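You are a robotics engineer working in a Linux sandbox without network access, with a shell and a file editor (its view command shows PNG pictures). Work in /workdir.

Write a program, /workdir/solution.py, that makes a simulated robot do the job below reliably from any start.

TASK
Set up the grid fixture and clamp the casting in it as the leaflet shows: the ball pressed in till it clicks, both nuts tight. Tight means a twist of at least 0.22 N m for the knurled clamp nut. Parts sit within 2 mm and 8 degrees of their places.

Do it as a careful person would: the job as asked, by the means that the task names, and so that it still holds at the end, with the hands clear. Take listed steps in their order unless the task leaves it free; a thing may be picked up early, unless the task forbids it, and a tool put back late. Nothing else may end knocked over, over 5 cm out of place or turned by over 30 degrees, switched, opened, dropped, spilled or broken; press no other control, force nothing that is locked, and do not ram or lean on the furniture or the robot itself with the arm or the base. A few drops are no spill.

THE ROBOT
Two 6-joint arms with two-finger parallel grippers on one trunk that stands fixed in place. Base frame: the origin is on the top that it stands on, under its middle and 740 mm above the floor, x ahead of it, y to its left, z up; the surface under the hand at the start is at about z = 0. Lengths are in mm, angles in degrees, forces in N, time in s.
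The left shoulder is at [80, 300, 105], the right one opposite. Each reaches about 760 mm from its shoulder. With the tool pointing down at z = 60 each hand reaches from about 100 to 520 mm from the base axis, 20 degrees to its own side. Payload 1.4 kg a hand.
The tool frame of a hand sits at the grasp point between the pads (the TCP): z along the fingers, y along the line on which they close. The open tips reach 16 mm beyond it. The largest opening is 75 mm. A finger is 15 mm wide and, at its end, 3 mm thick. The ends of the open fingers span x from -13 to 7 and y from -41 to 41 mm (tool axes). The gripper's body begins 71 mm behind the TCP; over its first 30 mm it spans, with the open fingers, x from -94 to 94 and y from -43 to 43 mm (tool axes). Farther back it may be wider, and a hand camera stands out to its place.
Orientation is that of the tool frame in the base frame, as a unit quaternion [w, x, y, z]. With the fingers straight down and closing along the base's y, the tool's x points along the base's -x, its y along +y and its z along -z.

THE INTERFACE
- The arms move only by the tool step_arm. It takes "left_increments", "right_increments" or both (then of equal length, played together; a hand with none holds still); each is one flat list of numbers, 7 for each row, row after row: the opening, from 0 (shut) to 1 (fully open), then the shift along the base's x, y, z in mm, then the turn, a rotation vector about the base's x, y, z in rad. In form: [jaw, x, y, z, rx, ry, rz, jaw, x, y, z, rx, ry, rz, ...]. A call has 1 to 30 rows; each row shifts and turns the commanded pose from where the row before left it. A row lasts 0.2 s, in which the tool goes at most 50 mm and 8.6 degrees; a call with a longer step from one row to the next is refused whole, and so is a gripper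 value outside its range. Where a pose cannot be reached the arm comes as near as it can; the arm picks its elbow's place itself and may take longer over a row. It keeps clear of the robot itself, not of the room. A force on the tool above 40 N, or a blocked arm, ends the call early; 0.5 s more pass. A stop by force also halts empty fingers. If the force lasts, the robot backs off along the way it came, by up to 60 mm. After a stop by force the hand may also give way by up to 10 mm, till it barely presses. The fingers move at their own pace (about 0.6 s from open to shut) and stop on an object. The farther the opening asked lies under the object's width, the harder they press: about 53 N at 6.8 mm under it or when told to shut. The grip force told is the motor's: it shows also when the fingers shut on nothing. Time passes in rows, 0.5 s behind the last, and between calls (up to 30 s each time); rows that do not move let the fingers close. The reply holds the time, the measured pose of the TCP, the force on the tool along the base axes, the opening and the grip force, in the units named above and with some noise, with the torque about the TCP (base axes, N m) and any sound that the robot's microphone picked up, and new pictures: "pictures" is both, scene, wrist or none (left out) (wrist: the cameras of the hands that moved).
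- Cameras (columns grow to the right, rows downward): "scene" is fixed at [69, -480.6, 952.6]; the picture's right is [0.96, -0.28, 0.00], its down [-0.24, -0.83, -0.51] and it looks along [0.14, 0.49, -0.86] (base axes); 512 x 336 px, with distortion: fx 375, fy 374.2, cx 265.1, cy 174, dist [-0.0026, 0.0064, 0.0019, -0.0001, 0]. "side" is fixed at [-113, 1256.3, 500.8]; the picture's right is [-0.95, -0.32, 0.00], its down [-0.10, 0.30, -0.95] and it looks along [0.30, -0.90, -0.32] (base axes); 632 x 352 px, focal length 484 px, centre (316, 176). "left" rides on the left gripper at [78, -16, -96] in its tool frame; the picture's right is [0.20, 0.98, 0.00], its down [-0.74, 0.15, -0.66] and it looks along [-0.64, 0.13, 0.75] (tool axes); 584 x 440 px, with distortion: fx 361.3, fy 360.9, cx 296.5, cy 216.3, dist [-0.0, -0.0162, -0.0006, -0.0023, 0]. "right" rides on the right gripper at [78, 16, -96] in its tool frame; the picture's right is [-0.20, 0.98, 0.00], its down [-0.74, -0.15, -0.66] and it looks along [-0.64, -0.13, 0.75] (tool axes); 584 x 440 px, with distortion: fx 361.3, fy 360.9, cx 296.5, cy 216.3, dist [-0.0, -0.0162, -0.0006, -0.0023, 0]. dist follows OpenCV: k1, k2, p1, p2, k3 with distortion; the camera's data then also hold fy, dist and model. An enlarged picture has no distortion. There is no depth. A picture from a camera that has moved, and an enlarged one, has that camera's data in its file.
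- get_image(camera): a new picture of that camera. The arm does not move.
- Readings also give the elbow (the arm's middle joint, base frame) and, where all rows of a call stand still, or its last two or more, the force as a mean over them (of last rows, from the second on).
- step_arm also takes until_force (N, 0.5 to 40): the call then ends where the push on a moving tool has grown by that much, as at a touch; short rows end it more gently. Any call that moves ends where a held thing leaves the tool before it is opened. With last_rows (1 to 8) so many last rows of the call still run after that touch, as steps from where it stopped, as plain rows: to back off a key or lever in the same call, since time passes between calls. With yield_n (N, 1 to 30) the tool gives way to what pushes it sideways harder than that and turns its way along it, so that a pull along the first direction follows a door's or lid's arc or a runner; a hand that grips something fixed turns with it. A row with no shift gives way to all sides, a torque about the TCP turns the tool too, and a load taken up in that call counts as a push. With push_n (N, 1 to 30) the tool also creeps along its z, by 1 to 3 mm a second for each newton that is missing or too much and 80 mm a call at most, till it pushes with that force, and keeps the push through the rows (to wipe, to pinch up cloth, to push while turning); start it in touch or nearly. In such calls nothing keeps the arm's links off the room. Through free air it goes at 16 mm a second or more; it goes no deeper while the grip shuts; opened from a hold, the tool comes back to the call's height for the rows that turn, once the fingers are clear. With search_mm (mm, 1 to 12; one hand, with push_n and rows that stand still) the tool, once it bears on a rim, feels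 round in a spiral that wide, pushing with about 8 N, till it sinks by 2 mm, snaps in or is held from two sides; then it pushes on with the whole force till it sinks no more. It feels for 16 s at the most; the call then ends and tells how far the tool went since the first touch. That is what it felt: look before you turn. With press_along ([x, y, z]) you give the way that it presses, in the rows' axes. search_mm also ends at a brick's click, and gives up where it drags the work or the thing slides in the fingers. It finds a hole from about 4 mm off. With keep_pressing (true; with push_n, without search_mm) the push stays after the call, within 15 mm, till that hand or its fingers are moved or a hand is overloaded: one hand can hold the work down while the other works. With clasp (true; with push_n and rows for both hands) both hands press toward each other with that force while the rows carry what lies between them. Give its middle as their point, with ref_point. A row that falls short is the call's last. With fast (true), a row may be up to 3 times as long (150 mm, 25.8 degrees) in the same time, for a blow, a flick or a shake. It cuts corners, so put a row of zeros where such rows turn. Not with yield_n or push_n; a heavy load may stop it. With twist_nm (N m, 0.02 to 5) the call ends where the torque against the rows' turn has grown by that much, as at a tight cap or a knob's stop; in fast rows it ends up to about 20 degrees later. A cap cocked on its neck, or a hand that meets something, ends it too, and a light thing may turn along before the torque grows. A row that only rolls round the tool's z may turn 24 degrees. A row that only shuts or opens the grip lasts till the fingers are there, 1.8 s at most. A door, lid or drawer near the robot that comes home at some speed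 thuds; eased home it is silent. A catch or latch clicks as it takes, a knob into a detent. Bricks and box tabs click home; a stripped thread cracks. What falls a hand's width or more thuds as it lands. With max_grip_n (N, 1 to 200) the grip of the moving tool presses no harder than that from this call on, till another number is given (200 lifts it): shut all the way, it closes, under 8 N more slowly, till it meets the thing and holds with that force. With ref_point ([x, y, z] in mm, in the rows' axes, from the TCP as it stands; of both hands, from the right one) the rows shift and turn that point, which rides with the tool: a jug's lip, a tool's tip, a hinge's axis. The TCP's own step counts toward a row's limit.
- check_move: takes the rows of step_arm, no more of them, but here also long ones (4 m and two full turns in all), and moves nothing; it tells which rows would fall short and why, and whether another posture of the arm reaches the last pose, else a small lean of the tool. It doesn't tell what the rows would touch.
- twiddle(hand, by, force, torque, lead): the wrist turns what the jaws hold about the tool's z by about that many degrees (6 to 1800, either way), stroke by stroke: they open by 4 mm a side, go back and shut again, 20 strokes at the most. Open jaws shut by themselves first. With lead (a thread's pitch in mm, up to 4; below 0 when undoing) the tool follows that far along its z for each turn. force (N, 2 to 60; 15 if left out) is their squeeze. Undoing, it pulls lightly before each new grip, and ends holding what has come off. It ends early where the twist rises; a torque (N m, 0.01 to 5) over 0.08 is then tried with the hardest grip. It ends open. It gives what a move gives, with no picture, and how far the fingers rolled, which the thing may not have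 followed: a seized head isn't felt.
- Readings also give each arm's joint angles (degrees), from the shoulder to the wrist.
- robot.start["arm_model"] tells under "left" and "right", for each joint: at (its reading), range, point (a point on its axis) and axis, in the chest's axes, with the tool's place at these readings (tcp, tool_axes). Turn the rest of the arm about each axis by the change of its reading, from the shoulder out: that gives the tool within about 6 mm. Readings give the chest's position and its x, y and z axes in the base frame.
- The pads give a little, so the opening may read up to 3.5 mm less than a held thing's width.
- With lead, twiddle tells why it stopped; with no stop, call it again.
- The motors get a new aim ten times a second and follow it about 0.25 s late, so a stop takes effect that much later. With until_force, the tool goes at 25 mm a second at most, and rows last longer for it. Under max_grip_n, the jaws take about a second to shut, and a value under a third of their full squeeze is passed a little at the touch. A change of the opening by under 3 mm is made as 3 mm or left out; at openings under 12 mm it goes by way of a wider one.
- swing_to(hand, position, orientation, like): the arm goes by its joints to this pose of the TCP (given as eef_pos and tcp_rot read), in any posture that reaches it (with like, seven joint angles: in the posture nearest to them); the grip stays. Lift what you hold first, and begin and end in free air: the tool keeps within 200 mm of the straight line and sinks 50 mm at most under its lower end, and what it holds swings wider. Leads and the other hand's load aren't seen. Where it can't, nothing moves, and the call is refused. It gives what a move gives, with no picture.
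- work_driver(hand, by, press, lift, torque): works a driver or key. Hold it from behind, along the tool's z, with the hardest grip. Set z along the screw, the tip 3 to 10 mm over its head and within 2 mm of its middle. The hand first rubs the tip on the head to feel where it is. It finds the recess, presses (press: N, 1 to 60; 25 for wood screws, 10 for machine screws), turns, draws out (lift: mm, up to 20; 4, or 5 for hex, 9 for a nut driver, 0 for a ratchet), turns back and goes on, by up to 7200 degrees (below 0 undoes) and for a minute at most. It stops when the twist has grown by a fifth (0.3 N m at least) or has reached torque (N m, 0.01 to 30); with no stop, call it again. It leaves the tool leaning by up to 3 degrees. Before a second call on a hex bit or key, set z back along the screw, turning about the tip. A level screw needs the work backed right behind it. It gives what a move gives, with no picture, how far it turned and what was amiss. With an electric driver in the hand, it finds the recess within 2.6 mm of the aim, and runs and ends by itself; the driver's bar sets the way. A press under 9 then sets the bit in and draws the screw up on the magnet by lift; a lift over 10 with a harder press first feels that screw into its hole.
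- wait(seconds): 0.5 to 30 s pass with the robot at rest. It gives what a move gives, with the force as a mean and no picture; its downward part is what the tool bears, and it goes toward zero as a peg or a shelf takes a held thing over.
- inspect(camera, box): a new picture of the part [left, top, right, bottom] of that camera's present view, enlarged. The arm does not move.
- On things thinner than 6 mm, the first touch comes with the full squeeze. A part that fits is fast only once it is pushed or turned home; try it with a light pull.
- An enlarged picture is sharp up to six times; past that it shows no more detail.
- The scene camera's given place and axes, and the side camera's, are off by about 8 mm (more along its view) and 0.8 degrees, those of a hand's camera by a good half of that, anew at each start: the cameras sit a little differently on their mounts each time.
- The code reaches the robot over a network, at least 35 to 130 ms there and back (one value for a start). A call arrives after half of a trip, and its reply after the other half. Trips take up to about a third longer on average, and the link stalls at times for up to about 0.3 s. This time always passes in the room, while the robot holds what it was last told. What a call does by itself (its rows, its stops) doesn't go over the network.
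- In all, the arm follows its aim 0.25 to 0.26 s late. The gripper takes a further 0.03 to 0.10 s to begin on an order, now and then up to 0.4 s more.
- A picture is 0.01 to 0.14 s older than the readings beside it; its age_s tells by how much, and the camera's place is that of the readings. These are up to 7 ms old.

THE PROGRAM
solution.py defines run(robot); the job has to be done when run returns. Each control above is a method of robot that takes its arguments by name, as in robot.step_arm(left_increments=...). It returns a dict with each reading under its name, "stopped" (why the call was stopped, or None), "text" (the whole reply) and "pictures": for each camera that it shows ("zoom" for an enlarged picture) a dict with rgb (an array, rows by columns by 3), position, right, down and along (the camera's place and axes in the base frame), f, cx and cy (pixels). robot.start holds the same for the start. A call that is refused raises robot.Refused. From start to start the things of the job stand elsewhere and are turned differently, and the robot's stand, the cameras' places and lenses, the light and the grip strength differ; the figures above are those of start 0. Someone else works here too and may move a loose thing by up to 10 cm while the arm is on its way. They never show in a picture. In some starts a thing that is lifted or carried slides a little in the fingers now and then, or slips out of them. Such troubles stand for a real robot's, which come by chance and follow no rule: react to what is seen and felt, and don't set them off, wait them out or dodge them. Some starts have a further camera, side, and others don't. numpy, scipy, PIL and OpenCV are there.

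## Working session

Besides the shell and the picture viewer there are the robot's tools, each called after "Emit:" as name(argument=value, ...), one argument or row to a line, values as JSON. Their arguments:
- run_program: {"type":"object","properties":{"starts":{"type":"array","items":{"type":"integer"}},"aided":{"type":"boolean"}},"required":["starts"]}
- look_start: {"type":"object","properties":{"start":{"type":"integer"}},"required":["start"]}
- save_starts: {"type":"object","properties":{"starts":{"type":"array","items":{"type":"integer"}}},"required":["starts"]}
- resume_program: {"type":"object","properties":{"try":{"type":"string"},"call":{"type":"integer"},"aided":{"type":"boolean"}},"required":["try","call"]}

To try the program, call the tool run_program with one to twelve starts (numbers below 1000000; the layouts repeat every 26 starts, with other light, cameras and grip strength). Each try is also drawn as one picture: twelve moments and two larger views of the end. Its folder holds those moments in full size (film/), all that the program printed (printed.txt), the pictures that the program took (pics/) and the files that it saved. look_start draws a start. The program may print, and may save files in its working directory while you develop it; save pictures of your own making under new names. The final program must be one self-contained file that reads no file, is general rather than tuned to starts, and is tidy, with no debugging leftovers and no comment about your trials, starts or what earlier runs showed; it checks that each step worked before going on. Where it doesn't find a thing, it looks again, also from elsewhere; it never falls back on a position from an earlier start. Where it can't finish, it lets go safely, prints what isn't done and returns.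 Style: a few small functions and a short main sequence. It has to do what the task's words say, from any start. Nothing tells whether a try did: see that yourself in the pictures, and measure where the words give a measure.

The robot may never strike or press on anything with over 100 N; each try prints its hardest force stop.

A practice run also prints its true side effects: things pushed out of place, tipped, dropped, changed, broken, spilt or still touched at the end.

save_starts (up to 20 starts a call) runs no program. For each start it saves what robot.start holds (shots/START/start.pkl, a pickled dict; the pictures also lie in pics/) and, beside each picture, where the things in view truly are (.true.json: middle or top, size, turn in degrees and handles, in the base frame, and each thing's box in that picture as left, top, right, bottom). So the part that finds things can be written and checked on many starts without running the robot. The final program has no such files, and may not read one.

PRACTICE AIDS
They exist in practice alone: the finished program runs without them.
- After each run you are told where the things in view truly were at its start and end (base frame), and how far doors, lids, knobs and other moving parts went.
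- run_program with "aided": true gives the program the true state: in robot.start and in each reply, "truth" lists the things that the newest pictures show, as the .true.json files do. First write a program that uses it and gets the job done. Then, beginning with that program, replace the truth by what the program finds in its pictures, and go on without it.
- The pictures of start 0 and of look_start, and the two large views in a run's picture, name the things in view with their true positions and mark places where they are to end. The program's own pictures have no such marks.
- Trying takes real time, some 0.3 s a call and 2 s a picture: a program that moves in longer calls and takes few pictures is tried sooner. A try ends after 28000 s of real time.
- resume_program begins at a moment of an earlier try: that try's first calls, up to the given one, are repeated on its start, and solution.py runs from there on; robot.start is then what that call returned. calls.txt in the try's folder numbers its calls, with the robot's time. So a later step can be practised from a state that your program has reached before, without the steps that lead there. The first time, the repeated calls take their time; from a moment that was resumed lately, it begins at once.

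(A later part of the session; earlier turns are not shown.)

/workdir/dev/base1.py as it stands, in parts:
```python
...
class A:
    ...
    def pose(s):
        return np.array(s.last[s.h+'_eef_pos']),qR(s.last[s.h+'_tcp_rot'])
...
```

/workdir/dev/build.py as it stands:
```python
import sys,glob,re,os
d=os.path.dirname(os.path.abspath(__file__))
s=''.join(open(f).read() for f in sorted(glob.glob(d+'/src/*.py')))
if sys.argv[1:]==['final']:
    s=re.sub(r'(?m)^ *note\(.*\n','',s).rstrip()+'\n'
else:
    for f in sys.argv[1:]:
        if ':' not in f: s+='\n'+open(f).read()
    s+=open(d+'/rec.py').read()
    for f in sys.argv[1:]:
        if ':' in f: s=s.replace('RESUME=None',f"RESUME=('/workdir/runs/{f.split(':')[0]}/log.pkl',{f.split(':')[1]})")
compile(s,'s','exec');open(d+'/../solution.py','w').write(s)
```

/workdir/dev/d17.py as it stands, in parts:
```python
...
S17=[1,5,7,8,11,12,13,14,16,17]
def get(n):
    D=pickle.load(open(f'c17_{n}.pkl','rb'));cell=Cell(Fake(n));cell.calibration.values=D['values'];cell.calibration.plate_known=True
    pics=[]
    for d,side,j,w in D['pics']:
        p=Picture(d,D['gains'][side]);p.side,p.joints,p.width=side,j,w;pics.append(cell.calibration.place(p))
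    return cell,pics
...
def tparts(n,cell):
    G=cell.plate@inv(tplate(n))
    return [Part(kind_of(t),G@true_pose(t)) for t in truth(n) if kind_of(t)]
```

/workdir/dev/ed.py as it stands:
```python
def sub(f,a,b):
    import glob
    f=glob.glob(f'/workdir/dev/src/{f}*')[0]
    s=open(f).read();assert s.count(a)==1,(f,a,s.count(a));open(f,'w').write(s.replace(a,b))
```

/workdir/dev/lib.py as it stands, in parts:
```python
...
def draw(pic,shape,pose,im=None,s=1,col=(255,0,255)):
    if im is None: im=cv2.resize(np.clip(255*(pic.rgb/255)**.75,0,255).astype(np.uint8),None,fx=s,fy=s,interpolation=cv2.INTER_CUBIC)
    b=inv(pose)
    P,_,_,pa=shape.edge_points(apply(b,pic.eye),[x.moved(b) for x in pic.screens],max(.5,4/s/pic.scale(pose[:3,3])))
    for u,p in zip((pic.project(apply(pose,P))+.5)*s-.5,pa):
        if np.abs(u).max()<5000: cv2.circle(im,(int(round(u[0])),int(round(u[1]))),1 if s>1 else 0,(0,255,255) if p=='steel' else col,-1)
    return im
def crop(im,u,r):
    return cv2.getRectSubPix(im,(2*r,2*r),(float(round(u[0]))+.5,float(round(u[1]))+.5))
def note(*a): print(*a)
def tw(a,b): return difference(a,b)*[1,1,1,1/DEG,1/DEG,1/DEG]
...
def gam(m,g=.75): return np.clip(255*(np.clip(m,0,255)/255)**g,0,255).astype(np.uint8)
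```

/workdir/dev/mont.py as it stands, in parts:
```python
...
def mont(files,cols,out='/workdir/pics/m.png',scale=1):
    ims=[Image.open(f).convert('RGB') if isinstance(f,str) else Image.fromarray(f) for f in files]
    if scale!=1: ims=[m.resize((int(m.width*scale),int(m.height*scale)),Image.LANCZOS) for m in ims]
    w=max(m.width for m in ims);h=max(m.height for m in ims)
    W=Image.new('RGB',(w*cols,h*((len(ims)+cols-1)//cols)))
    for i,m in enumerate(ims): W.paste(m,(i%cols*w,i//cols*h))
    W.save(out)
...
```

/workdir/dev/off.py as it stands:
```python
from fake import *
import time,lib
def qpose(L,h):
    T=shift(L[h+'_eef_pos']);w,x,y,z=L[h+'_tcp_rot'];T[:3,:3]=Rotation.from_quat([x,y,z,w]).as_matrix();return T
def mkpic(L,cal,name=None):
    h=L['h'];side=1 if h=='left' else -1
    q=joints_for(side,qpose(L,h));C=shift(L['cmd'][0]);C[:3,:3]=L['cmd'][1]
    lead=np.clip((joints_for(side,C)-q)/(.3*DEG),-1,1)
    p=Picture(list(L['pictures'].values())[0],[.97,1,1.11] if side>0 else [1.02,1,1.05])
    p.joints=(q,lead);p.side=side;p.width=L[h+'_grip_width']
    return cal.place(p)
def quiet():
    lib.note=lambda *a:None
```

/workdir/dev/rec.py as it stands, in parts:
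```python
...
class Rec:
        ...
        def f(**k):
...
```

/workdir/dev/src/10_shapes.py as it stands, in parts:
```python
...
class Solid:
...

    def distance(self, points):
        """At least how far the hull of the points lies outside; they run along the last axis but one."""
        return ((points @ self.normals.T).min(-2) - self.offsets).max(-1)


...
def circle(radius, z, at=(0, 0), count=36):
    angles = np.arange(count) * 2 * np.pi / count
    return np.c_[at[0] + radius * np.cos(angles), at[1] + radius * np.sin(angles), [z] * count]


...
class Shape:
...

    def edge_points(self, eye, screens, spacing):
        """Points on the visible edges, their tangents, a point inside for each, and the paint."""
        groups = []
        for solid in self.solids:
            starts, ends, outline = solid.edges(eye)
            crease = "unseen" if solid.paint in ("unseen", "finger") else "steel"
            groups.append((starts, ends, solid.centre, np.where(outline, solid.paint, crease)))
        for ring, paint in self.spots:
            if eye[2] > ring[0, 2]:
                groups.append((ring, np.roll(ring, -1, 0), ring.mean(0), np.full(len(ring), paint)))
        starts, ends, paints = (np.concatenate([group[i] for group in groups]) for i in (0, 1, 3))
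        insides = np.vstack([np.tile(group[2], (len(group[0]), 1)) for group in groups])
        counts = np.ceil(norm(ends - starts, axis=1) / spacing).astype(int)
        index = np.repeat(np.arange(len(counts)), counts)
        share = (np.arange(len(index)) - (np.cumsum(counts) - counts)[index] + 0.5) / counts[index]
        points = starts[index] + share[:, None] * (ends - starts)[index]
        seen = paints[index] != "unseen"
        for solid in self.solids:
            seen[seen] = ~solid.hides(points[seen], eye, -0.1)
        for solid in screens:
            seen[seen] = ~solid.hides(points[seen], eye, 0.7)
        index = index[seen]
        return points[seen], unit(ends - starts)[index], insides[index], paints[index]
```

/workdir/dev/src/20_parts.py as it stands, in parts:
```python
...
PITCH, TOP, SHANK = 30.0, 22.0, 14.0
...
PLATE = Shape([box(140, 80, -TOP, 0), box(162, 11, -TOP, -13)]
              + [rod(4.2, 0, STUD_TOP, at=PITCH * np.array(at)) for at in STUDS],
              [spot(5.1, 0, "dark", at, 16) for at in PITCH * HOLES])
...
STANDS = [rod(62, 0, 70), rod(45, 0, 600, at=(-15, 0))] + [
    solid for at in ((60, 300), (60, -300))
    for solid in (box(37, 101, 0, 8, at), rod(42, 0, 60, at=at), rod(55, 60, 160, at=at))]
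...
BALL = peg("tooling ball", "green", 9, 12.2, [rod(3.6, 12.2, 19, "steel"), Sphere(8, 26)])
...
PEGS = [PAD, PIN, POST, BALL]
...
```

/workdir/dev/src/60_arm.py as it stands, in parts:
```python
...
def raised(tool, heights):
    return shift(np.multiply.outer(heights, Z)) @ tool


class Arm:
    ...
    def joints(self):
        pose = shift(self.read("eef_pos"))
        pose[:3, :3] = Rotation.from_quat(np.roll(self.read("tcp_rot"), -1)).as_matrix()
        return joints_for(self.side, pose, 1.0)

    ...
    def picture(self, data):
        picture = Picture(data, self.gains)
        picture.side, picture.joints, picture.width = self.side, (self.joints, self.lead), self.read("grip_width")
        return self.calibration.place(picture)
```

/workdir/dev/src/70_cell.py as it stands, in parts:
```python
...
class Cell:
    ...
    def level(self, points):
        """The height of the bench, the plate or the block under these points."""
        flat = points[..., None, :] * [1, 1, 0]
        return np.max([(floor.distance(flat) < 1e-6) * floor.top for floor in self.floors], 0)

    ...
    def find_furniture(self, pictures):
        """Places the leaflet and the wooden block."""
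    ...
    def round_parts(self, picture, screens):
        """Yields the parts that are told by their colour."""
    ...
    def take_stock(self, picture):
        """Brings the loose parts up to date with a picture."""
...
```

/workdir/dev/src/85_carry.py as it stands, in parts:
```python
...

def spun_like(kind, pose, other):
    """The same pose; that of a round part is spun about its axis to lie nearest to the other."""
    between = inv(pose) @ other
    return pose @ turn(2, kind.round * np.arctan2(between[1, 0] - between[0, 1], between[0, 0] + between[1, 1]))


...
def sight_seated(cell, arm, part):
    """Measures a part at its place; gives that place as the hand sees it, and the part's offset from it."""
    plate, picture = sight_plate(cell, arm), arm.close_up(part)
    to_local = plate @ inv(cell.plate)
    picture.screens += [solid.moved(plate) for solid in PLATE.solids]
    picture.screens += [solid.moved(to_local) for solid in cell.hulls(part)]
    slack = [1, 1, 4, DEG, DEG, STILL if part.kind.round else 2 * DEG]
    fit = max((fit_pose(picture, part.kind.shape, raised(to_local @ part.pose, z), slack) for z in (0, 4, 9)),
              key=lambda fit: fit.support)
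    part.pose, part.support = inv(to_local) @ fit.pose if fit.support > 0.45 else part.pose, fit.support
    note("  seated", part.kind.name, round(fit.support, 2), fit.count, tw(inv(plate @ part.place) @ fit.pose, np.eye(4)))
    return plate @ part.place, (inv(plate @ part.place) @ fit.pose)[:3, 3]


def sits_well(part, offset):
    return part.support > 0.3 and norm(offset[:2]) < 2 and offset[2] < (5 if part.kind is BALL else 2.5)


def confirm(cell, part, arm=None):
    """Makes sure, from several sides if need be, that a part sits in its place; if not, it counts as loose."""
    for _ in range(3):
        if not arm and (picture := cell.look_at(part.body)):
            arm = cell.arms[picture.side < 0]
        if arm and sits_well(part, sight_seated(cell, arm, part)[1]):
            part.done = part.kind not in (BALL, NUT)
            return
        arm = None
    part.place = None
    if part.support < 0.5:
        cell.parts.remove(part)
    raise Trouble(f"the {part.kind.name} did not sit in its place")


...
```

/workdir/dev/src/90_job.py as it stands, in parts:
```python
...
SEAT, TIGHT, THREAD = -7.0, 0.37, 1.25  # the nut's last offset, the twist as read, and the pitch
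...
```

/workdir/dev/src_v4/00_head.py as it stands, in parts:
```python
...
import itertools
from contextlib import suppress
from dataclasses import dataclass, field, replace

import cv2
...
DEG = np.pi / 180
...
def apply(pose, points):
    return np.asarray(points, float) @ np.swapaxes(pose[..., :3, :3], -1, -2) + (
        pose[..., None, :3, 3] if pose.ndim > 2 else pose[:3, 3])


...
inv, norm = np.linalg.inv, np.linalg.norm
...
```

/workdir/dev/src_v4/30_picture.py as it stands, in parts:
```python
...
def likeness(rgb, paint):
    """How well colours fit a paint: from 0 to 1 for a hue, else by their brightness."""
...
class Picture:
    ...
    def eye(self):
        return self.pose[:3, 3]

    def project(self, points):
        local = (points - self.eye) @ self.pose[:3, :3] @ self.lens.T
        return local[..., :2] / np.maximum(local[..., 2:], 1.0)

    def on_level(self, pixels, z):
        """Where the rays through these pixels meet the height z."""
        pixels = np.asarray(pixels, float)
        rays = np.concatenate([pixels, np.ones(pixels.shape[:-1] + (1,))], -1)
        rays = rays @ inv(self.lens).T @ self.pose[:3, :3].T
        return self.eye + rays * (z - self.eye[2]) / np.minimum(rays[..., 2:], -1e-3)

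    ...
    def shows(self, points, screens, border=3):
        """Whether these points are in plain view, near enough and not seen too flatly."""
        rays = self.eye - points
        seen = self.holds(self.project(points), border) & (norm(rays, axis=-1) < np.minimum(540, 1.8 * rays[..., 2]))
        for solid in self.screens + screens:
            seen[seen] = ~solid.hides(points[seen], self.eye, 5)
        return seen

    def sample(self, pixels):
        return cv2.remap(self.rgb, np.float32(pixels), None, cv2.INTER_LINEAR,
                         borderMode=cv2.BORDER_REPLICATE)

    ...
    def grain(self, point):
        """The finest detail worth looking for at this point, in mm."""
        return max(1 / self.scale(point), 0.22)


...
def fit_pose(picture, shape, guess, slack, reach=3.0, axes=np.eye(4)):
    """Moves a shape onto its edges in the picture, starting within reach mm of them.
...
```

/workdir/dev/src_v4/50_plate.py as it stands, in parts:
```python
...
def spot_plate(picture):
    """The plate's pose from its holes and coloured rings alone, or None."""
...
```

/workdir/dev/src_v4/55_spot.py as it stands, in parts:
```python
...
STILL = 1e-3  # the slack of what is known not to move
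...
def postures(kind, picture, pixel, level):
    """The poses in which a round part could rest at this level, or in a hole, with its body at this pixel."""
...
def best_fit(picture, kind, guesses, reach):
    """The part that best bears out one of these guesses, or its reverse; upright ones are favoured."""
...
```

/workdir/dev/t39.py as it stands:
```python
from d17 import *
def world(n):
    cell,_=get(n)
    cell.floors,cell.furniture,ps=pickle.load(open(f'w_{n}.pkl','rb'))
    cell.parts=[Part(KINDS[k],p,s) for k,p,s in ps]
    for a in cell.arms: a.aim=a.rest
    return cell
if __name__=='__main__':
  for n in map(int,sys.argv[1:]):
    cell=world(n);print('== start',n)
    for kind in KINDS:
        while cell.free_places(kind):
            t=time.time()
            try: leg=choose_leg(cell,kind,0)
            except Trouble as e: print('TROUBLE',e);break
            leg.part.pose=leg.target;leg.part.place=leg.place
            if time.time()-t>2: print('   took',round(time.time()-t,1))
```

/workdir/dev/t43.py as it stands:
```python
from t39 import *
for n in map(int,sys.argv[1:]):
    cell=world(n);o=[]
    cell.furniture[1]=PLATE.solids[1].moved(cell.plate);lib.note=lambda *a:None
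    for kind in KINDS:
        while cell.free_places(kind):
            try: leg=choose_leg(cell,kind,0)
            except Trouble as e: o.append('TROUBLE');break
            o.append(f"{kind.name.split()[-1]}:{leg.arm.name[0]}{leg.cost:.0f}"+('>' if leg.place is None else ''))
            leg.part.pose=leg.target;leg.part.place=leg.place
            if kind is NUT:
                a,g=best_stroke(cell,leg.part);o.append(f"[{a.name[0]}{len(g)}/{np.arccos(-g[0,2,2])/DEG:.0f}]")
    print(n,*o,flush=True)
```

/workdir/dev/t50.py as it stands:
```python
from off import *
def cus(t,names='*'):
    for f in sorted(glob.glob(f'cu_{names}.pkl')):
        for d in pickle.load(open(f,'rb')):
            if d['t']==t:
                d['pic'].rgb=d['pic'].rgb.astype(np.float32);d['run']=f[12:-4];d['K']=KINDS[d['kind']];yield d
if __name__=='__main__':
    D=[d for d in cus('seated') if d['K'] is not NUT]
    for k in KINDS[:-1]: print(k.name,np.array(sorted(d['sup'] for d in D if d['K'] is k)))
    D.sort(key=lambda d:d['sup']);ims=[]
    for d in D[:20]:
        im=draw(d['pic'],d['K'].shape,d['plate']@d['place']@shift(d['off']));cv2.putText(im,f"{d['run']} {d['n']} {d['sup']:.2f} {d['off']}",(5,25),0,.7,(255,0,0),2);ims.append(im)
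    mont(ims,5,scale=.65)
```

```bash
cd /workdir/dev && cat d17.py; grep -h "seated clamp nut" ../runs/025_start{2,4,9,10}/notes.txt | awk '{print $6,$7,$8,$9,$10,$11}' | tail -45; python3 - <<'E'
from ed import sub
sub('10','''    def edge_points(self''','''    def bare(self):
        """The same without paint, to be told from a background of its own colour."""
        return Shape([solid.painted("steel") for solid in self.solids], self.spots)

    def edge_points(self''')
sub('10','''    def distance(self, points):''','''    def painted(self, paint):
        twin = copy(self)
        twin.paint = paint
        return twin

    def distance(self, points):''')
sub('00','from contextlib import suppress\n','from contextlib import suppress\nfrom copy import copy\n')
sub('85','''    to_local = plate @ inv(cell.plate)
''','''    to_local, place = plate @ inv(cell.plate), plate @ part.place
''')
sub('85','''    slack = [1, 1, 4, DEG, DEG, STILL if part.kind.round else 2 * DEG]
    fit = max((fit_pose(picture, part.kind.shape, raised(to_local @ part.pose, z), slack) for z in (0, 4, 9)),
              key=lambda fit: fit.support)
    part.pose, part.support = inv(to_local) @ fit.pose if fit.support > 0.45 else part.pose, fit.support
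    note("  seated", part.kind.name, round(fit.support, 2), fit.count, tw(inv(plate @ part.place) @ fit.pose, np.eye(4)))
    return plate @ part.place, (inv(plate @ part.place) @ fit.pose)[:3, 3]
''','''    slack = [1, 1, 2, DEG, DEG, STILL if part.kind.round else 2 * DEG]
    fits = [fit_pose(picture, part.kind.shape.bare(), guess, slack)
            for guess in (to_local @ part.pose, *raised(place, [0, 5, 13]))]
    fit = max(fits, key=lambda fit: fit.support + 0.05 * (fit is fits[0]))
    part.pose, part.support = inv(to_local) @ fit.pose if fit.support > SURE else part.pose, fit.support
    note("  seated", part.kind.name, round(fit.support, 2), fit.count, tw(inv(place) @ fit.pose, np.eye(4)), np.array([f.support for f in fits]))
    return place, (inv(place) @ fit.pose)[:3, 3]
''')
sub('85','part.support > 0.3 and norm(offset[:2]) < 2 and','part.support > SURE and norm(offset[:2]) < 2.5 and')
sub('85','    if part.support < 0.5:','    if part.support < SURE:')
sub('85','''def spun_like(''','''SURE = 0.55  # the least support of a part that is truly seen in its place


def spun_like(''')
E
```

```text
from t15 import *
import lib
S17=[1,5,7,8,11,12,13,14,16,17]
def get(n):
    D=pickle.load(open(f'c17_{n}.pkl','rb'));cell=Cell(Fake(n));cell.calibration.values=D['values'];cell.calibration.plate_known=True
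    pics=[]
    for d,side,j,w in D['pics']:
        p=Picture(d,D['gains'][side]);p.side,p.joints,p.width=side,j,w;pics.append(cell.calibration.place(p))
    return cell,pics
def tplate(s):
    b=[t for t in truth(s) if 'block' in t['name']]
    if s==5: return shift(350,-35,22)@turn(2,-90*DEG)
    b=b[0];return shift(*b['centre'][:2],22)@turn(2,b['yaw']*DEG)@shift(295,20,0)
def tparts(n,cell):
    G=cell.plate@inv(tplate(n))
    return [Part(kind_of(t),G@true_pose(t)) for t in truth(n) if kind_of(t)]
0.77 231 [ 0.27 0.43 -0.45
0.81 235 [ 0.19 0.37 -1.29
0.76 229 [ 0.35 0.36 -1.88
0.81 233 [ 0.35 0.39 -2.6
0.78 229 [ 0.31 0.32 -3.29
0.79 235 [ 0.26 0.27 -4.01
0.78 228 [ 0.28 0.4 -4.66
0.79 236 [ 0.36 0.35 -5.27
0.82 241 [ 0.25 0.41 -5.98
0.82 248 [ 0.16 0.3 -6.77
0.78 232 [ 0.19 0.3 -6.77
0.86 237 [ 0.21 -0.45 0.82
0.8 233 [ 0.29 0.07 0.7
0.81 233 [ 0.32 0.23 0.07
0.85 245 [ 0.22 0.33 -0.7
0.89 255 [ 0.06 0.27 -1.47
0.8 229 [ 0.23 0.25 -2.05
0.86 248 [ 0.22 0.33 -2.65
0.88 254 [ 0.14 0.31 -3.4
0.82 237 [ 0.37 0.36 -3.79
0.87 251 [ 0.15 0.32 -4.68
0.79 229 [ 0.19 0.31 -5.33
0.84 243 [ 0.15 0.29 -5.99
0.82 236 [ 0.25 0.37 -6.53
0.8 233 [ 0.22 0.37 -6.79
0.85 246 [ 0.14 0.36 -6.84
0.88 251 [ 0.21 -0.21 0.84
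0.9 251 [ 0.11 -0.24 0.71
0.8 259 [-0.09 0.13 -0.02 0.38
0.82 265 [-0.04 0.07 -0.48 0.35
0.81 262 [-0.08 0.11 -0.95 0.37
0.85 273 [-0.04 0.06 -1.45 0.48
0.86 274 [ 0.02 0.04 -1.87
0.85 268 [-0. 0.05 -2.38 0.44
0.82 261 [ 0.05 0.04 -2.8
0.83 266 [-0.03 0.04 -3.33 0.44
0.82 263 [-0.06 0.05 -3.83 0.31
0.8 257 [-0.05 0.02 -4.27 0.38
0.81 260 [-0.12 0.08 -4.86 0.39
0.82 266 [-0.07 0.06 -5.31 0.41
0.81 258 [-0.1 0.11 -5.79 0.41
0.8 256 [-0.09 0.05 -6.27 0.44
0.82 260 [-0.03 0.08 -6.72 0.52
0.79 226 [ 0.19 -0.19 -6.81
0.81 230 [ 0.24 -0.21 -6.83
```

```bash
cd /workdir/dev && python3 - <<'E'
from ed import sub
sub('90','SEAT, TIGHT, THREAD = -7.0','SEAT, TIGHT, THREAD = -6.7')
sub('90','offset[2] - SEAT < 1:','offset[2] - SEAT < 0.8:')
sub('55','''def blobs(picture, paint):
    """The middles of the patches of this paint that are about as large as a small part."""
    middles = []
    mask = np.uint8(likeness(picture.rgb, paint) > 0.5)
''','''def empty_rings(picture, plate):
    """The outlines in the picture of the coloured rings whose hole is seen to be open."""
    outlines = []
    for place in plate @ np.array([place for kind in PEGS for place in kind.places]):
        pixels = picture.project(apply(place, np.array([circle(radius, 0) for radius in (1, 3, 5, 8, 13)])))
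        values = picture.sample(pixels).max(2)
        if np.percentile(values[:3], 20) < 0.7 * np.median(values[3]):
            outlines.append(np.int32(pixels[4].round()))
    return outlines


def blobs(picture, paint, blanks):
    """The middles of the patches of this paint, outside the blanks, that are about as large as a small part."""
    middles = []
    mask = cv2.fillPoly(np.uint8(likeness(picture.rgb, paint) > 0.5), blanks, 0)
''')
sub('55','kind.rests + [np.eye(4)] * int(level > 0)','kind.rests + [np.eye(4)] * int(level == TOP)')
sub('55','''def best_fit(picture, kind, guesses, reach):
    """The part that best bears out one of these guesses, or its reverse; upright ones are favoured."""''','''def best_fit(picture, kind, guesses, reach):
    """The part that best bears out one of these guesses, or its reverse; from afar, upright ones are favoured."""''')
sub('55','odd = kind is not BALL and guess[2, 2] < 0.5','odd = kind is not BALL and guess[2, 2] < 0.5 and picture.grain(guess[:3, 3]) > 0.3')
sub('70','''        rings = apply(self.plate, [place[:3, 3] for kind in PEGS for place in kind.places])
''','''        rings = empty_rings(picture, self.plate)
''')
sub('70','blobs(picture, kind.paint)','blobs(picture, kind.paint, rings)')
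sub('70','if guesses and norm(picture.on_level(pixel, TOP) - rings, axis=1).min() > 11:','if guesses:')
sub('85','''        seen = best_fit(picture, part.kind, guesses, 4)
''','''        if part.kind.round:
            guesses += postures(part.kind, picture, picture.project(part.body), cell.level(part.body))
        seen = best_fit(picture, part.kind, guesses, 4)
''')
E
cat > t54.py <<'E'
from d17 import *
lib.note=lambda *a:None
for n in S17:
    cell,pics=get(n);R=[]
    for p in pics:
        for place in cell.plate @ np.array([place for kind in PEGS for place in kind.places]):
            if not p.shows(apply(place,[[0,0,12.]]),STANDS,12)[0]: continue
            pixels = p.project(apply(place, np.array([circle(radius, 0) for radius in (1, 3, 5, 8, 13)])))
            v = p.sample(pixels).max(2)
            R.append(np.percentile(v[:3], 20)/np.median(v[3]))
    print(n,len(R),np.percentile(R,[0,50,90,97,100]))
E
export OMP_NUM_THREADS=1 OPENBLAS_NUM_THREADS=1; python3 t54.py
cat > t55.py <<'E'
from t50 import *
print(np.percentile([d['pic'].grain(d['pose'][:3,3]) for d in cus('loose')],[0,50,90,100]))
print(np.percentile([d['pic'].grain(d['pose'][:3,3]) for d in cus('loose') if d['K'].round],[0,50,90,100]))
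E
python3 t55.py
```

```text
1 66 [0.08 0.17 0.24 0.36 0.39]
5 93 [0.04 0.17 0.34 0.47 0.69]
7 69 [0.05 0.14 0.3  0.49 0.54]
8 79 [0.03 0.13 0.19 0.22 0.27]
11 77 [0.05 0.14 0.2  0.4  0.54]
12 64 [0.04 0.12 0.19 0.31 0.36]
13 82 [0.05 0.15 0.24 0.37 0.44]
14 68 [0.05 0.15 0.24 0.38 0.8 ]
16 74 [0.06 0.16 0.68 0.99 1.  ]
17 86 [0.09 0.19 0.99 0.99 1.01]
[0.22 0.22 0.41 0.5 ]
[0.22 0.22 0.22 0.22]
```

```bash
cd /workdir/dev && cat > t54.py <<'E'
from d17 import *
lib.note=lambda *a:None
ims=[]
for n in S17:
    cell,pics=get(n);R=[]
    for p in pics:
        for place in cell.plate @ np.array([place for kind in PEGS for place in kind.places]):
            if not p.shows(apply(place,[[0,0,12.]]),STANDS,12)[0]: continue
            pixels = p.project(apply(place, np.array([circle(radius, 0) for radius in (1, 3, 5, 8, 13)])))
            v = p.sample(pixels).max(2)
            r=np.percentile(v[:3], 20)/np.median(v[3])
            if r>.5:
                im=gam(p.rgb);cv2.polylines(im,[np.int32(pixels[4].round())],True,(255,0,255));im=cv2.resize(crop(im,pixels[0].mean(0),50),None,fx=2,fy=2);cv2.putText(im,f'{n} {r:.2f}',(5,20),0,.6,(255,0,0),2);ims.append(im)
mont(ims[:32],8)
E
export OMP_NUM_THREADS=1 OPENBLAS_NUM_THREADS=1; python3 t54.py
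cat > t56.py <<'E'
from d17 import *
lib.note=lambda *a:None
for n in map(int,sys.argv[1:]):
    cell,pics=get(n);cell.find_furniture(pics)
    for p in pics: cell.take_stock(p)
    T=tparts(n,cell);o=[]
    for t in T:
        m=min(cell.parts,key=lambda p:norm(p.body-t.body))
        if norm(m.body-t.body)>12 or m.kind is not t.kind: o.append(('MISS',t.kind.name,t.body))
        elif abs(m.pose[2,2]-t.pose[2,2])>.3: o.append(('POSTURE',t.kind.name,t.body))
    for p in cell.parts:
        if min(norm(p.body-t.body) for t in T)>12: o.append(('EXTRA',p.kind.name,p.body,round(p.support,2)))
    print(n,len(T),len(cell.parts),round(min(p.support for p in cell.parts),2),o,flush=True)
E
(python3 t56.py 1 5 7 8 11 & python3 t56.py 12 13 14 16 17; wait)
```

```text
1 13 13 0.64 [('MISS', 'rest pad', array([431.91, 271.42,  11.  ])), ('EXTRA', 'rest pad', array([425.27, 281.47,  11.12]), np.float64(0.66))]
12 13 13 0.65 []
13 13 13 0.64 []
5 13 13 0.46 []
14 13 12 0.66 [('MISS', 'strap clamp', array([ 391.47, -520.22,    7.  ]))]
7 13 13 0.61 []
16 13 13 0.74 []
8 13 13 0.72 []
11 13 14 0.66 [('EXTRA', 'rest pad', array([473.51,  45.82,  20.93]), np.float64(0.66))]
17 13 15 0.41 [('EXTRA', 'rest pad', array([ 144.28, -199.87,   21.22]), np.float64(0.43)), ('EXTRA', 'locating pin', array([ 203.23, -155.  ,   21.37]), np.float64(0.41))]
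```

View /workdir/pics/m.png

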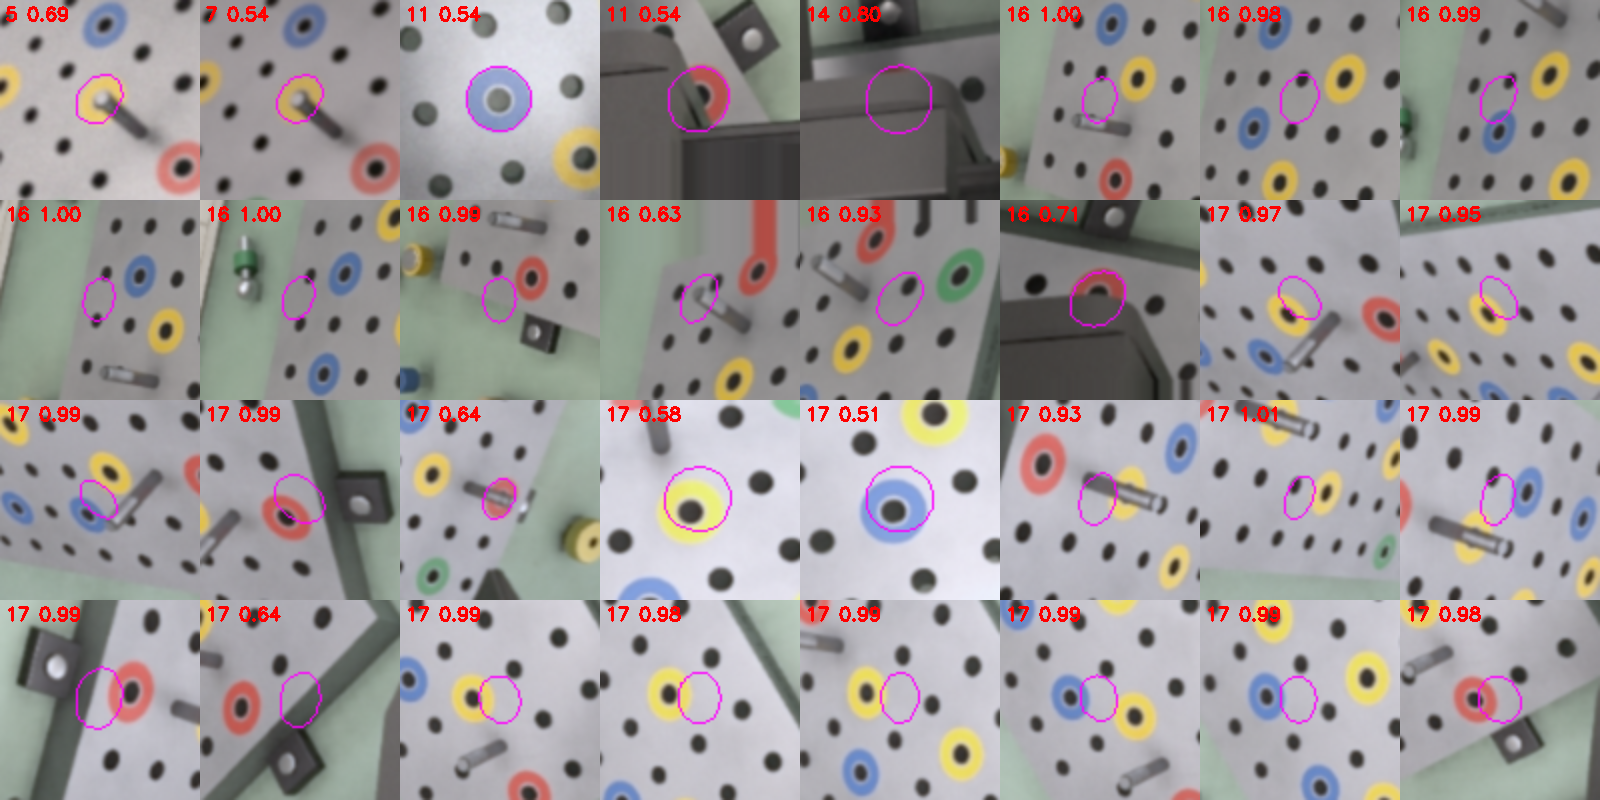

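```bash
cd /workdir/dev && cat > t57.py <<'E'
from d17 import *
lib.note=lambda *a:None
for n in (16,17,11):
    cell,pics=get(n)
    for i,p in enumerate(pics):
        g=spot_plate(p)
        if g is not None:
            f=fit_pose(p, PLATE, g, [5] * 3 + [2 * DEG] * 3, 1.5);print(n,i,p.side,round(f.support,2),tw(f.pose,cell.plate),p.joints[0]/DEG,p.joints[1])
cell,pics=get(11);cell.find_furniture(pics);ims=[]
for p in pics:
    for part in cell.round_parts(p,STANDS+cell.furniture+cell.floors[1:]):
        if norm(part.body-[473,46,21])<15:
            print(part.support);ims.append(crop(draw(p,part.kind.shape,part.pose,s=3),3*p.project(part.body),200))
mont(ims,4)
E
export OMP_NUM_THREADS=1 OPENBLAS_NUM_THREADS=1; python3 t57.py
```

```text
16 0 -1 1.0 [-0.38  0.12  0.04  0.01  0.1   0.02] [ 17.97 -25.43 117.25  60.77 -19.39  96.03] [ 0.35  1.    0.32 -0.9  -1.    0.96]
16 1 -1 1.0 [ 0.13 -0.37  0.09 -0.05  0.03 -0.  ] [  9.24 -27.08 117.44  58.51 -22.11  88.55] [-0.85 -1.    0.32 -0.92 -1.   -1.  ]
16 2 -1 1.0 [ -2.19 -24.48 -13.11  -1.02   2.    -3.61] [ 84.74 -38.75 129.55  82.78  58.39 -59.03] [-0.65  1.    1.    0.5  -1.   -0.65]
16 3 -1 1.0 [ 0.36  0.33 -0.18  0.04  0.   -0.02] [  -0.26   12.44   86.58   79.96  -28.38 -106.61] [-0.92  1.   -0.89 -1.   -1.   -1.  ]
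16 4 -1 1.0 [ 0.08  0.12  0.09  0.   -0.02 -0.  ] [58.34 -3.25 98.08 72.98 28.64 97.43] [ 1.   -1.    1.   -0.36  1.    1.  ]
16 5 -1 1.0 [-0.14 -0.12  0.13 -0.05 -0.04  0.01] [ 46.35  22.95  82.35  78.31  27.85 -81.58] [-0.62  1.    0.13 -0.89 -1.   -0.93]
16 6 1 1.0 [-0.25 -0.61 -0.77  0.    0.17 -0.04] [-28.79   9.82  76.5   72.61  26.82  13.96] [-0.85  1.   -1.    0.75  0.61  0.51]
16 7 1 1.0 [-0.13 -0.08  0.02  0.03  0.01 -0.01] [-68.46 -25.52 137.2   17.3  -33.43  95.25] [-0.62 -1.    1.   -1.   -1.    1.  ]
16 8 1 1.0 [-0.33  0.05  0.03 -0.01  0.04  0.02] [ -70.1    -0.27  112.74   23.17  -27.75 -104.19] [-0.49  1.   -1.    1.    1.   -0.82]
16 9 1 1.0 [ 0.18  0.39  0.07  0.11 -0.02  0.04] [-71.42  37.1   45.11  82.05 -39.52 101.36] [-0.7   1.    0.5  -0.67 -1.    1.  ]
16 10 1 1.0 [ 0.08  0.06  0.16  0.   -0.01  0.08] [-63.99  45.01  36.71  80.03 -23.53 -55.65] [ 0.92  1.   -1.    1.    1.   -1.  ]
16 11 1 1.0 [ 0.18  0.25  0.01  0.01  0.01 -0.07] [ -22.03   -3.34  105.29   36.91   41.92 -112.47] [ 1. -1.  1. -1.  1. -1.]
16 12 1 1.0 [-0.19 -0.27 -0.09 -0.01  0.09 -0.05] [ -36.27   42.83   39.19   76.43   23.53 -107.76] [-0.3  1.  -1.   1.  -1.   1. ]
17 0 -1 0.99 [0.15 0.57 0.19 0.15 0.1  0.11] [ 17.52 -25.35 116.83  61.08 -19.55  96.06] [ 1.    0.97  1.   -1.   -0.59  0.86]
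17 1 -1 1.0 [-0.43 -0.07  0.26  0.08  0.07 -0.08] [  7.57 -22.74 111.12  70.49  -7.49 103.26] [-0.05  1.   -1.    1.    1.    1.  ]
17 2 -1 1.0 [-0.   -0.21  0.2  -0.01  0.15 -0.  ] [  67.55  -24.29  128.09   75.16   45.46 -104.68] [-0.66  1.    1.   -1.    1.    1.  ]
17 3 -1 1.0 [ 0.28  0.31 -0.35  0.05  0.02  0.07] [ -18.11  -30.74  109.28   82.63  -16.65 -111.72] [-0.96 -0.25 -1.    1.   -1.   -0.56]
17 4 -1 1.0 [ 0.31  0.12 -0.06 -0.02 -0.07  0.01] [ 66.56 -32.08 116.87  82.09  31.18 105.4 ] [-1.    0.33 -1.    0.96  0.13 -0.76]
17 5 -1 1.0 [-0.26 -0.36 -0.04 -0.08  0.07 -0.09] [-38.84 -43.2  138.03  67.38 -45.84  59.26] [-0.66  0.7   1.   -1.   -1.   -0.33]
17 7 1 1.0 [ 0.54  0.09  2.    0.19 -0.12  0.14] [-67.01  20.58  55.2   74.23 -14.61 100.73] [-0.81  0.59  0.44 -0.23 -1.    1.  ]
17 8 1 1.0 [ 3.78  2.64 -1.31  0.54  0.27  0.55] [ -40.27   60.07   22.4    76.68   43.86 -105.68] [ 0.8 -1.  -1.   1.   1.  -1. ]
17 9 1 1.0 [ 0.08  1.04 -1.63  0.24  0.09  0.18] [ -69.98   -7.2   130.78   -2.58   -6.7  -100.85] [-1. -1.  1. -1. -1.  1.]
17 10 1 1.0 [ 7.96 -4.13 13.43 -0.01 -0.18  0.57] [-55.6  -16.68 123.18  22.92   0.46 102.63] [ 0.32  1.   -1.    0.87  0.51  1.  ]
17 11 1 1.0 [ 0.17 -0.34 -0.71 -0.1   0.06 -0.06] [-76.23  30.96  52.55  72.41 -16.17 -38.66] [-1.    1.    0.2  -0.01 -1.   -1.  ]
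17 12 1 1.0 [17.43 -5.64 24.33 -1.19 -1.5   0.58] [-34.84 -12.45 135.94   2.03  46.95 -83.93] [ 0.63 -1.    1.   -1.    1.   -1.  ]
17 13 1 1.0 [-1.11 -0.15  0.11 -0.03 -0.01 -0.21] [-50.81  47.24  32.91  79.63  21.52  38.66] [-0.83 -0.57  1.   -1.   -1.    1.  ]
17 14 1 1.0 [ 5.89 -6.57 16.49 -1.54 -0.82  0.21] [ -61.66    9.11   76.84   54.68    8.43 -104.75] [-1. -1.  1. -1. -1. -1.]
11 0 -1 1.0 [ 0.12  0.12 -0.14  0.01 -0.    0.02] [ 17.84 -25.61 117.07  60.95 -19.14  96.03] [ 0.8   1.    0.91 -1.   -1.    0.96]
11 1 -1 1.0 [-0.19  0.52 -0.14  0.07  0.08  0.05] [ 22.53 -22.56 117.39  54.39 -19.07 101.42] [ 0.75  0.5   1.   -1.    0.41  1.  ]
11 2 -1 1.0 [-0.5   0.09  0.03  0.05  0.06  0.01] [  92.7   -39.74  135.28   64.23   54.85 -103.63] [-1.   -0.79  1.   -0.42 -1.    0.2 ]
11 3 -1 1.0 [ 0.01 -0.05  0.07 -0.04 -0.05  0.03] [   0.38   -5.3    96.05   81.55  -28.99 -107.02] [-1.    1.   -1.    1.   -1.   -0.92]
11 4 -1 1.0 [ 0.09 -0.18  0.33 -0.09  0.   -0.08] [ 77.26 -54.62 139.13  52.42  30.79 111.23] [ 1.  -0.8  1.  -1.   1.   1. ]
11 5 -1 1.0 [-0.07 -0.41  0.11 -0.06 -0.05  0.01] [ 50.76  20.54  77.11  80.9   12.8  -47.24] [-0.51  1.   -1.    1.   -1.   -1.  ]
11 6 1 1.0 [-0.11 -0.43 -0.42 -0.01  0.   -0.02] [-11.4   -9.02 107.87  71.62  49.26  -1.33] [-0.79  0.83  0.33 -0.94  1.   -0.37]
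11 7 1 1.0 [-0.27  0.03  0.07  0.08 -0.05  0.02] [-76.18  -6.62 122.23  29.75 -35.35 108.78] [ 0.08  1.    1.   -1.    0.1   1.  ]
11 8 1 1.0 [ 0.52 -0.14 -0.25 -0.03  0.   -0.01] [ -77.73    1.12   80.95   71.64  -19.34 -103.59] [-1.   -0.61  0.19 -0.69  0.12 -1.  ]
11 9 1 1.0 [-0.02 -0.14  0.08  0.   -0.01 -0.02] [ -50.85  -38.7   145.01   16.63    7.69 -111.96] [ 1. -1.  1. -1.  1. -1.]
11 10 1 1.0 [ 0.07  0.37  0.13 -0.09  0.07  0.02] [ -33.16   32.63   58.05   80.42   31.45 -105.14] [ 0.5  1.  -1.   1.   1.  -0. ]
11 11 1 1.0 [ 0.2  -0.04  0.02 -0.02  0.02  0.02] [-33.24  30.58  62.39  80.97  28.24 104.03] [ 0.46 -1.   -0.15 -0.16 -1.    1.  ]
11 18 -1 0.87 [ 0.66 -0.31 -0.3   0.03  0.02 -0.13] [ 46.74 -34.36 117.78  82.07 -34.08  62.45] [-0.31 -1.    1.    0.89  1.   -0.65]
11 19 -1 0.98 [ 1.5  -0.58  0.67  0.03 -0.18 -0.2 ] [ 12.42   8.52  92.1   44.24 -21.92 109.96] [-0.36  1.   -1.   -1.    1.    1.  ]
11 21 1 0.91 [ 0.01 -0.01 -0.24 -0.06 -0.17 -0.08] [ -64.07   38.25   50.74   59.62   23.7  -105.96] [-0.77 -0.71 -1.   -0.47 -1.    1.  ]
0.24322351223110053
0.6556412026665668
0.23461720430731606
```

View /workdir/pics/m.png

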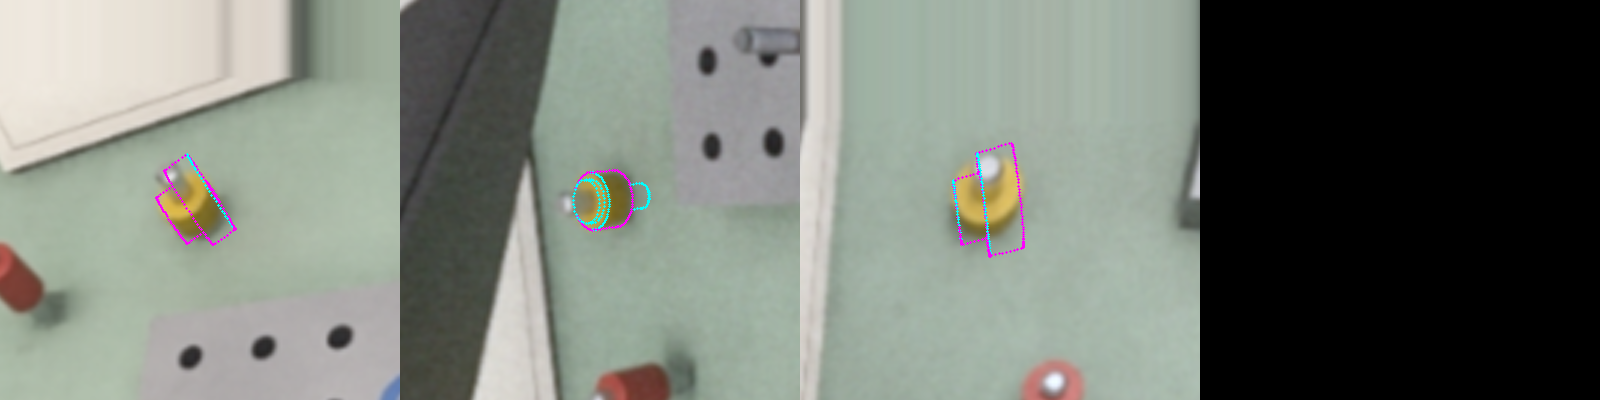

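```bash
cd /workdir/dev && sed -i 's/^for n in map/lib.Cell.admits=lambda *a:True\nfor n in map/' t43.py && export OMP_NUM_THREADS=1 OPENBLAS_NUM_THREADS=1; time (python3 t43.py 1 5 7 8 11 & python3 t43.py 12 13 14 16 17; wait)
```

```text
12 pad:r18 pad:r19 pad:l20 pin:r19 pin:r19 post:r19 post:l46> post:r19 ball:l115> ball:r34 casting:r20 clamp:r20 clamp:r23 nut:r17 [r40/0] nut:r17 [r41/5]
1 pad:l18 pad:l19 pad:l60> pad:r31 pin:l18 pin:l19 post:l19 post:l23 ball:l222> ball:r29 casting:r20 clamp:r21 clamp:r24 nut:r17 [r40/0] nut:r20 [l41/5]
13 pad:l18 pad:l19 pad:l20 pin:l18 pin:l21 post:l19 post:l35 ball:l35 casting:l19 clamp:l19 clamp:l40 nut:r18 [l32/10] nut:l20 [l40/0]
14 pad:r18 pad:l19 pad:l32 pin:r19 pin:r19 post:r19 post:r19 ball:l64> ball:r34 casting:r20 clamp:r21 TROUBLE nut:r19 [r36/5] nut:r23 [r27/20]
5 pad:l18 pad:l19 pad:l99> pad:r35 pin:r18 pin:l19 post:l19 post:l24 ball:r67> ball:l34 casting:r19 clamp:r20 clamp:l21 nut:r17 [r40/0] nut:r18 [l41/5]
16 pad:r18 pad:r19 pad:r21 pin:r19 pin:r20 post:r21 post:l21 ball:r32 casting:r22 clamp:r23 clamp:r49 nut:r18 [r30/15] nut:r19 [r26/25]
17 pad:r19 pad:r19 pad:r23 pin:r18 pin:r23 post:r18 post:r21 ball:r51 casting:r20 clamp:r21 clamp:r51> clamp:r20 nut:r17 [r41/0] nut:r17 [r40/0]
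7 pad:l19 pad:l19 pad:r29 pin:r19 pin:l24 post:l19 post:r22 ball:r57> ball:r29 casting:r19 clamp:r20 clamp:r28 nut:r18 [r40/0] nut:r20 [l33/10]
8 pad:r18 pad:l19 pad:r21 pin:l20 pin:r20 post:r19 post:l22 ball:l69> ball:r34 casting:r26 clamp:r22 clamp:r52 nut:r18 [r38/5] nut:r23 [r27/20]
11 pad:r18 pad:l19 pad:l115> pad:l59> pad:r31 pin:r18 pin:l19 post:l19 post:r23 ball:l57> ball:r18 casting:r20 clamp:r21 clamp:r22 nut:r17 [r40/0] nut:r18 [r27/10]
real	4m45.167s
user	5m35.117s
sys	0m1.143s
```

```bash
cd /workdir/dev && python3 build.py
```

```text
(no output)
```

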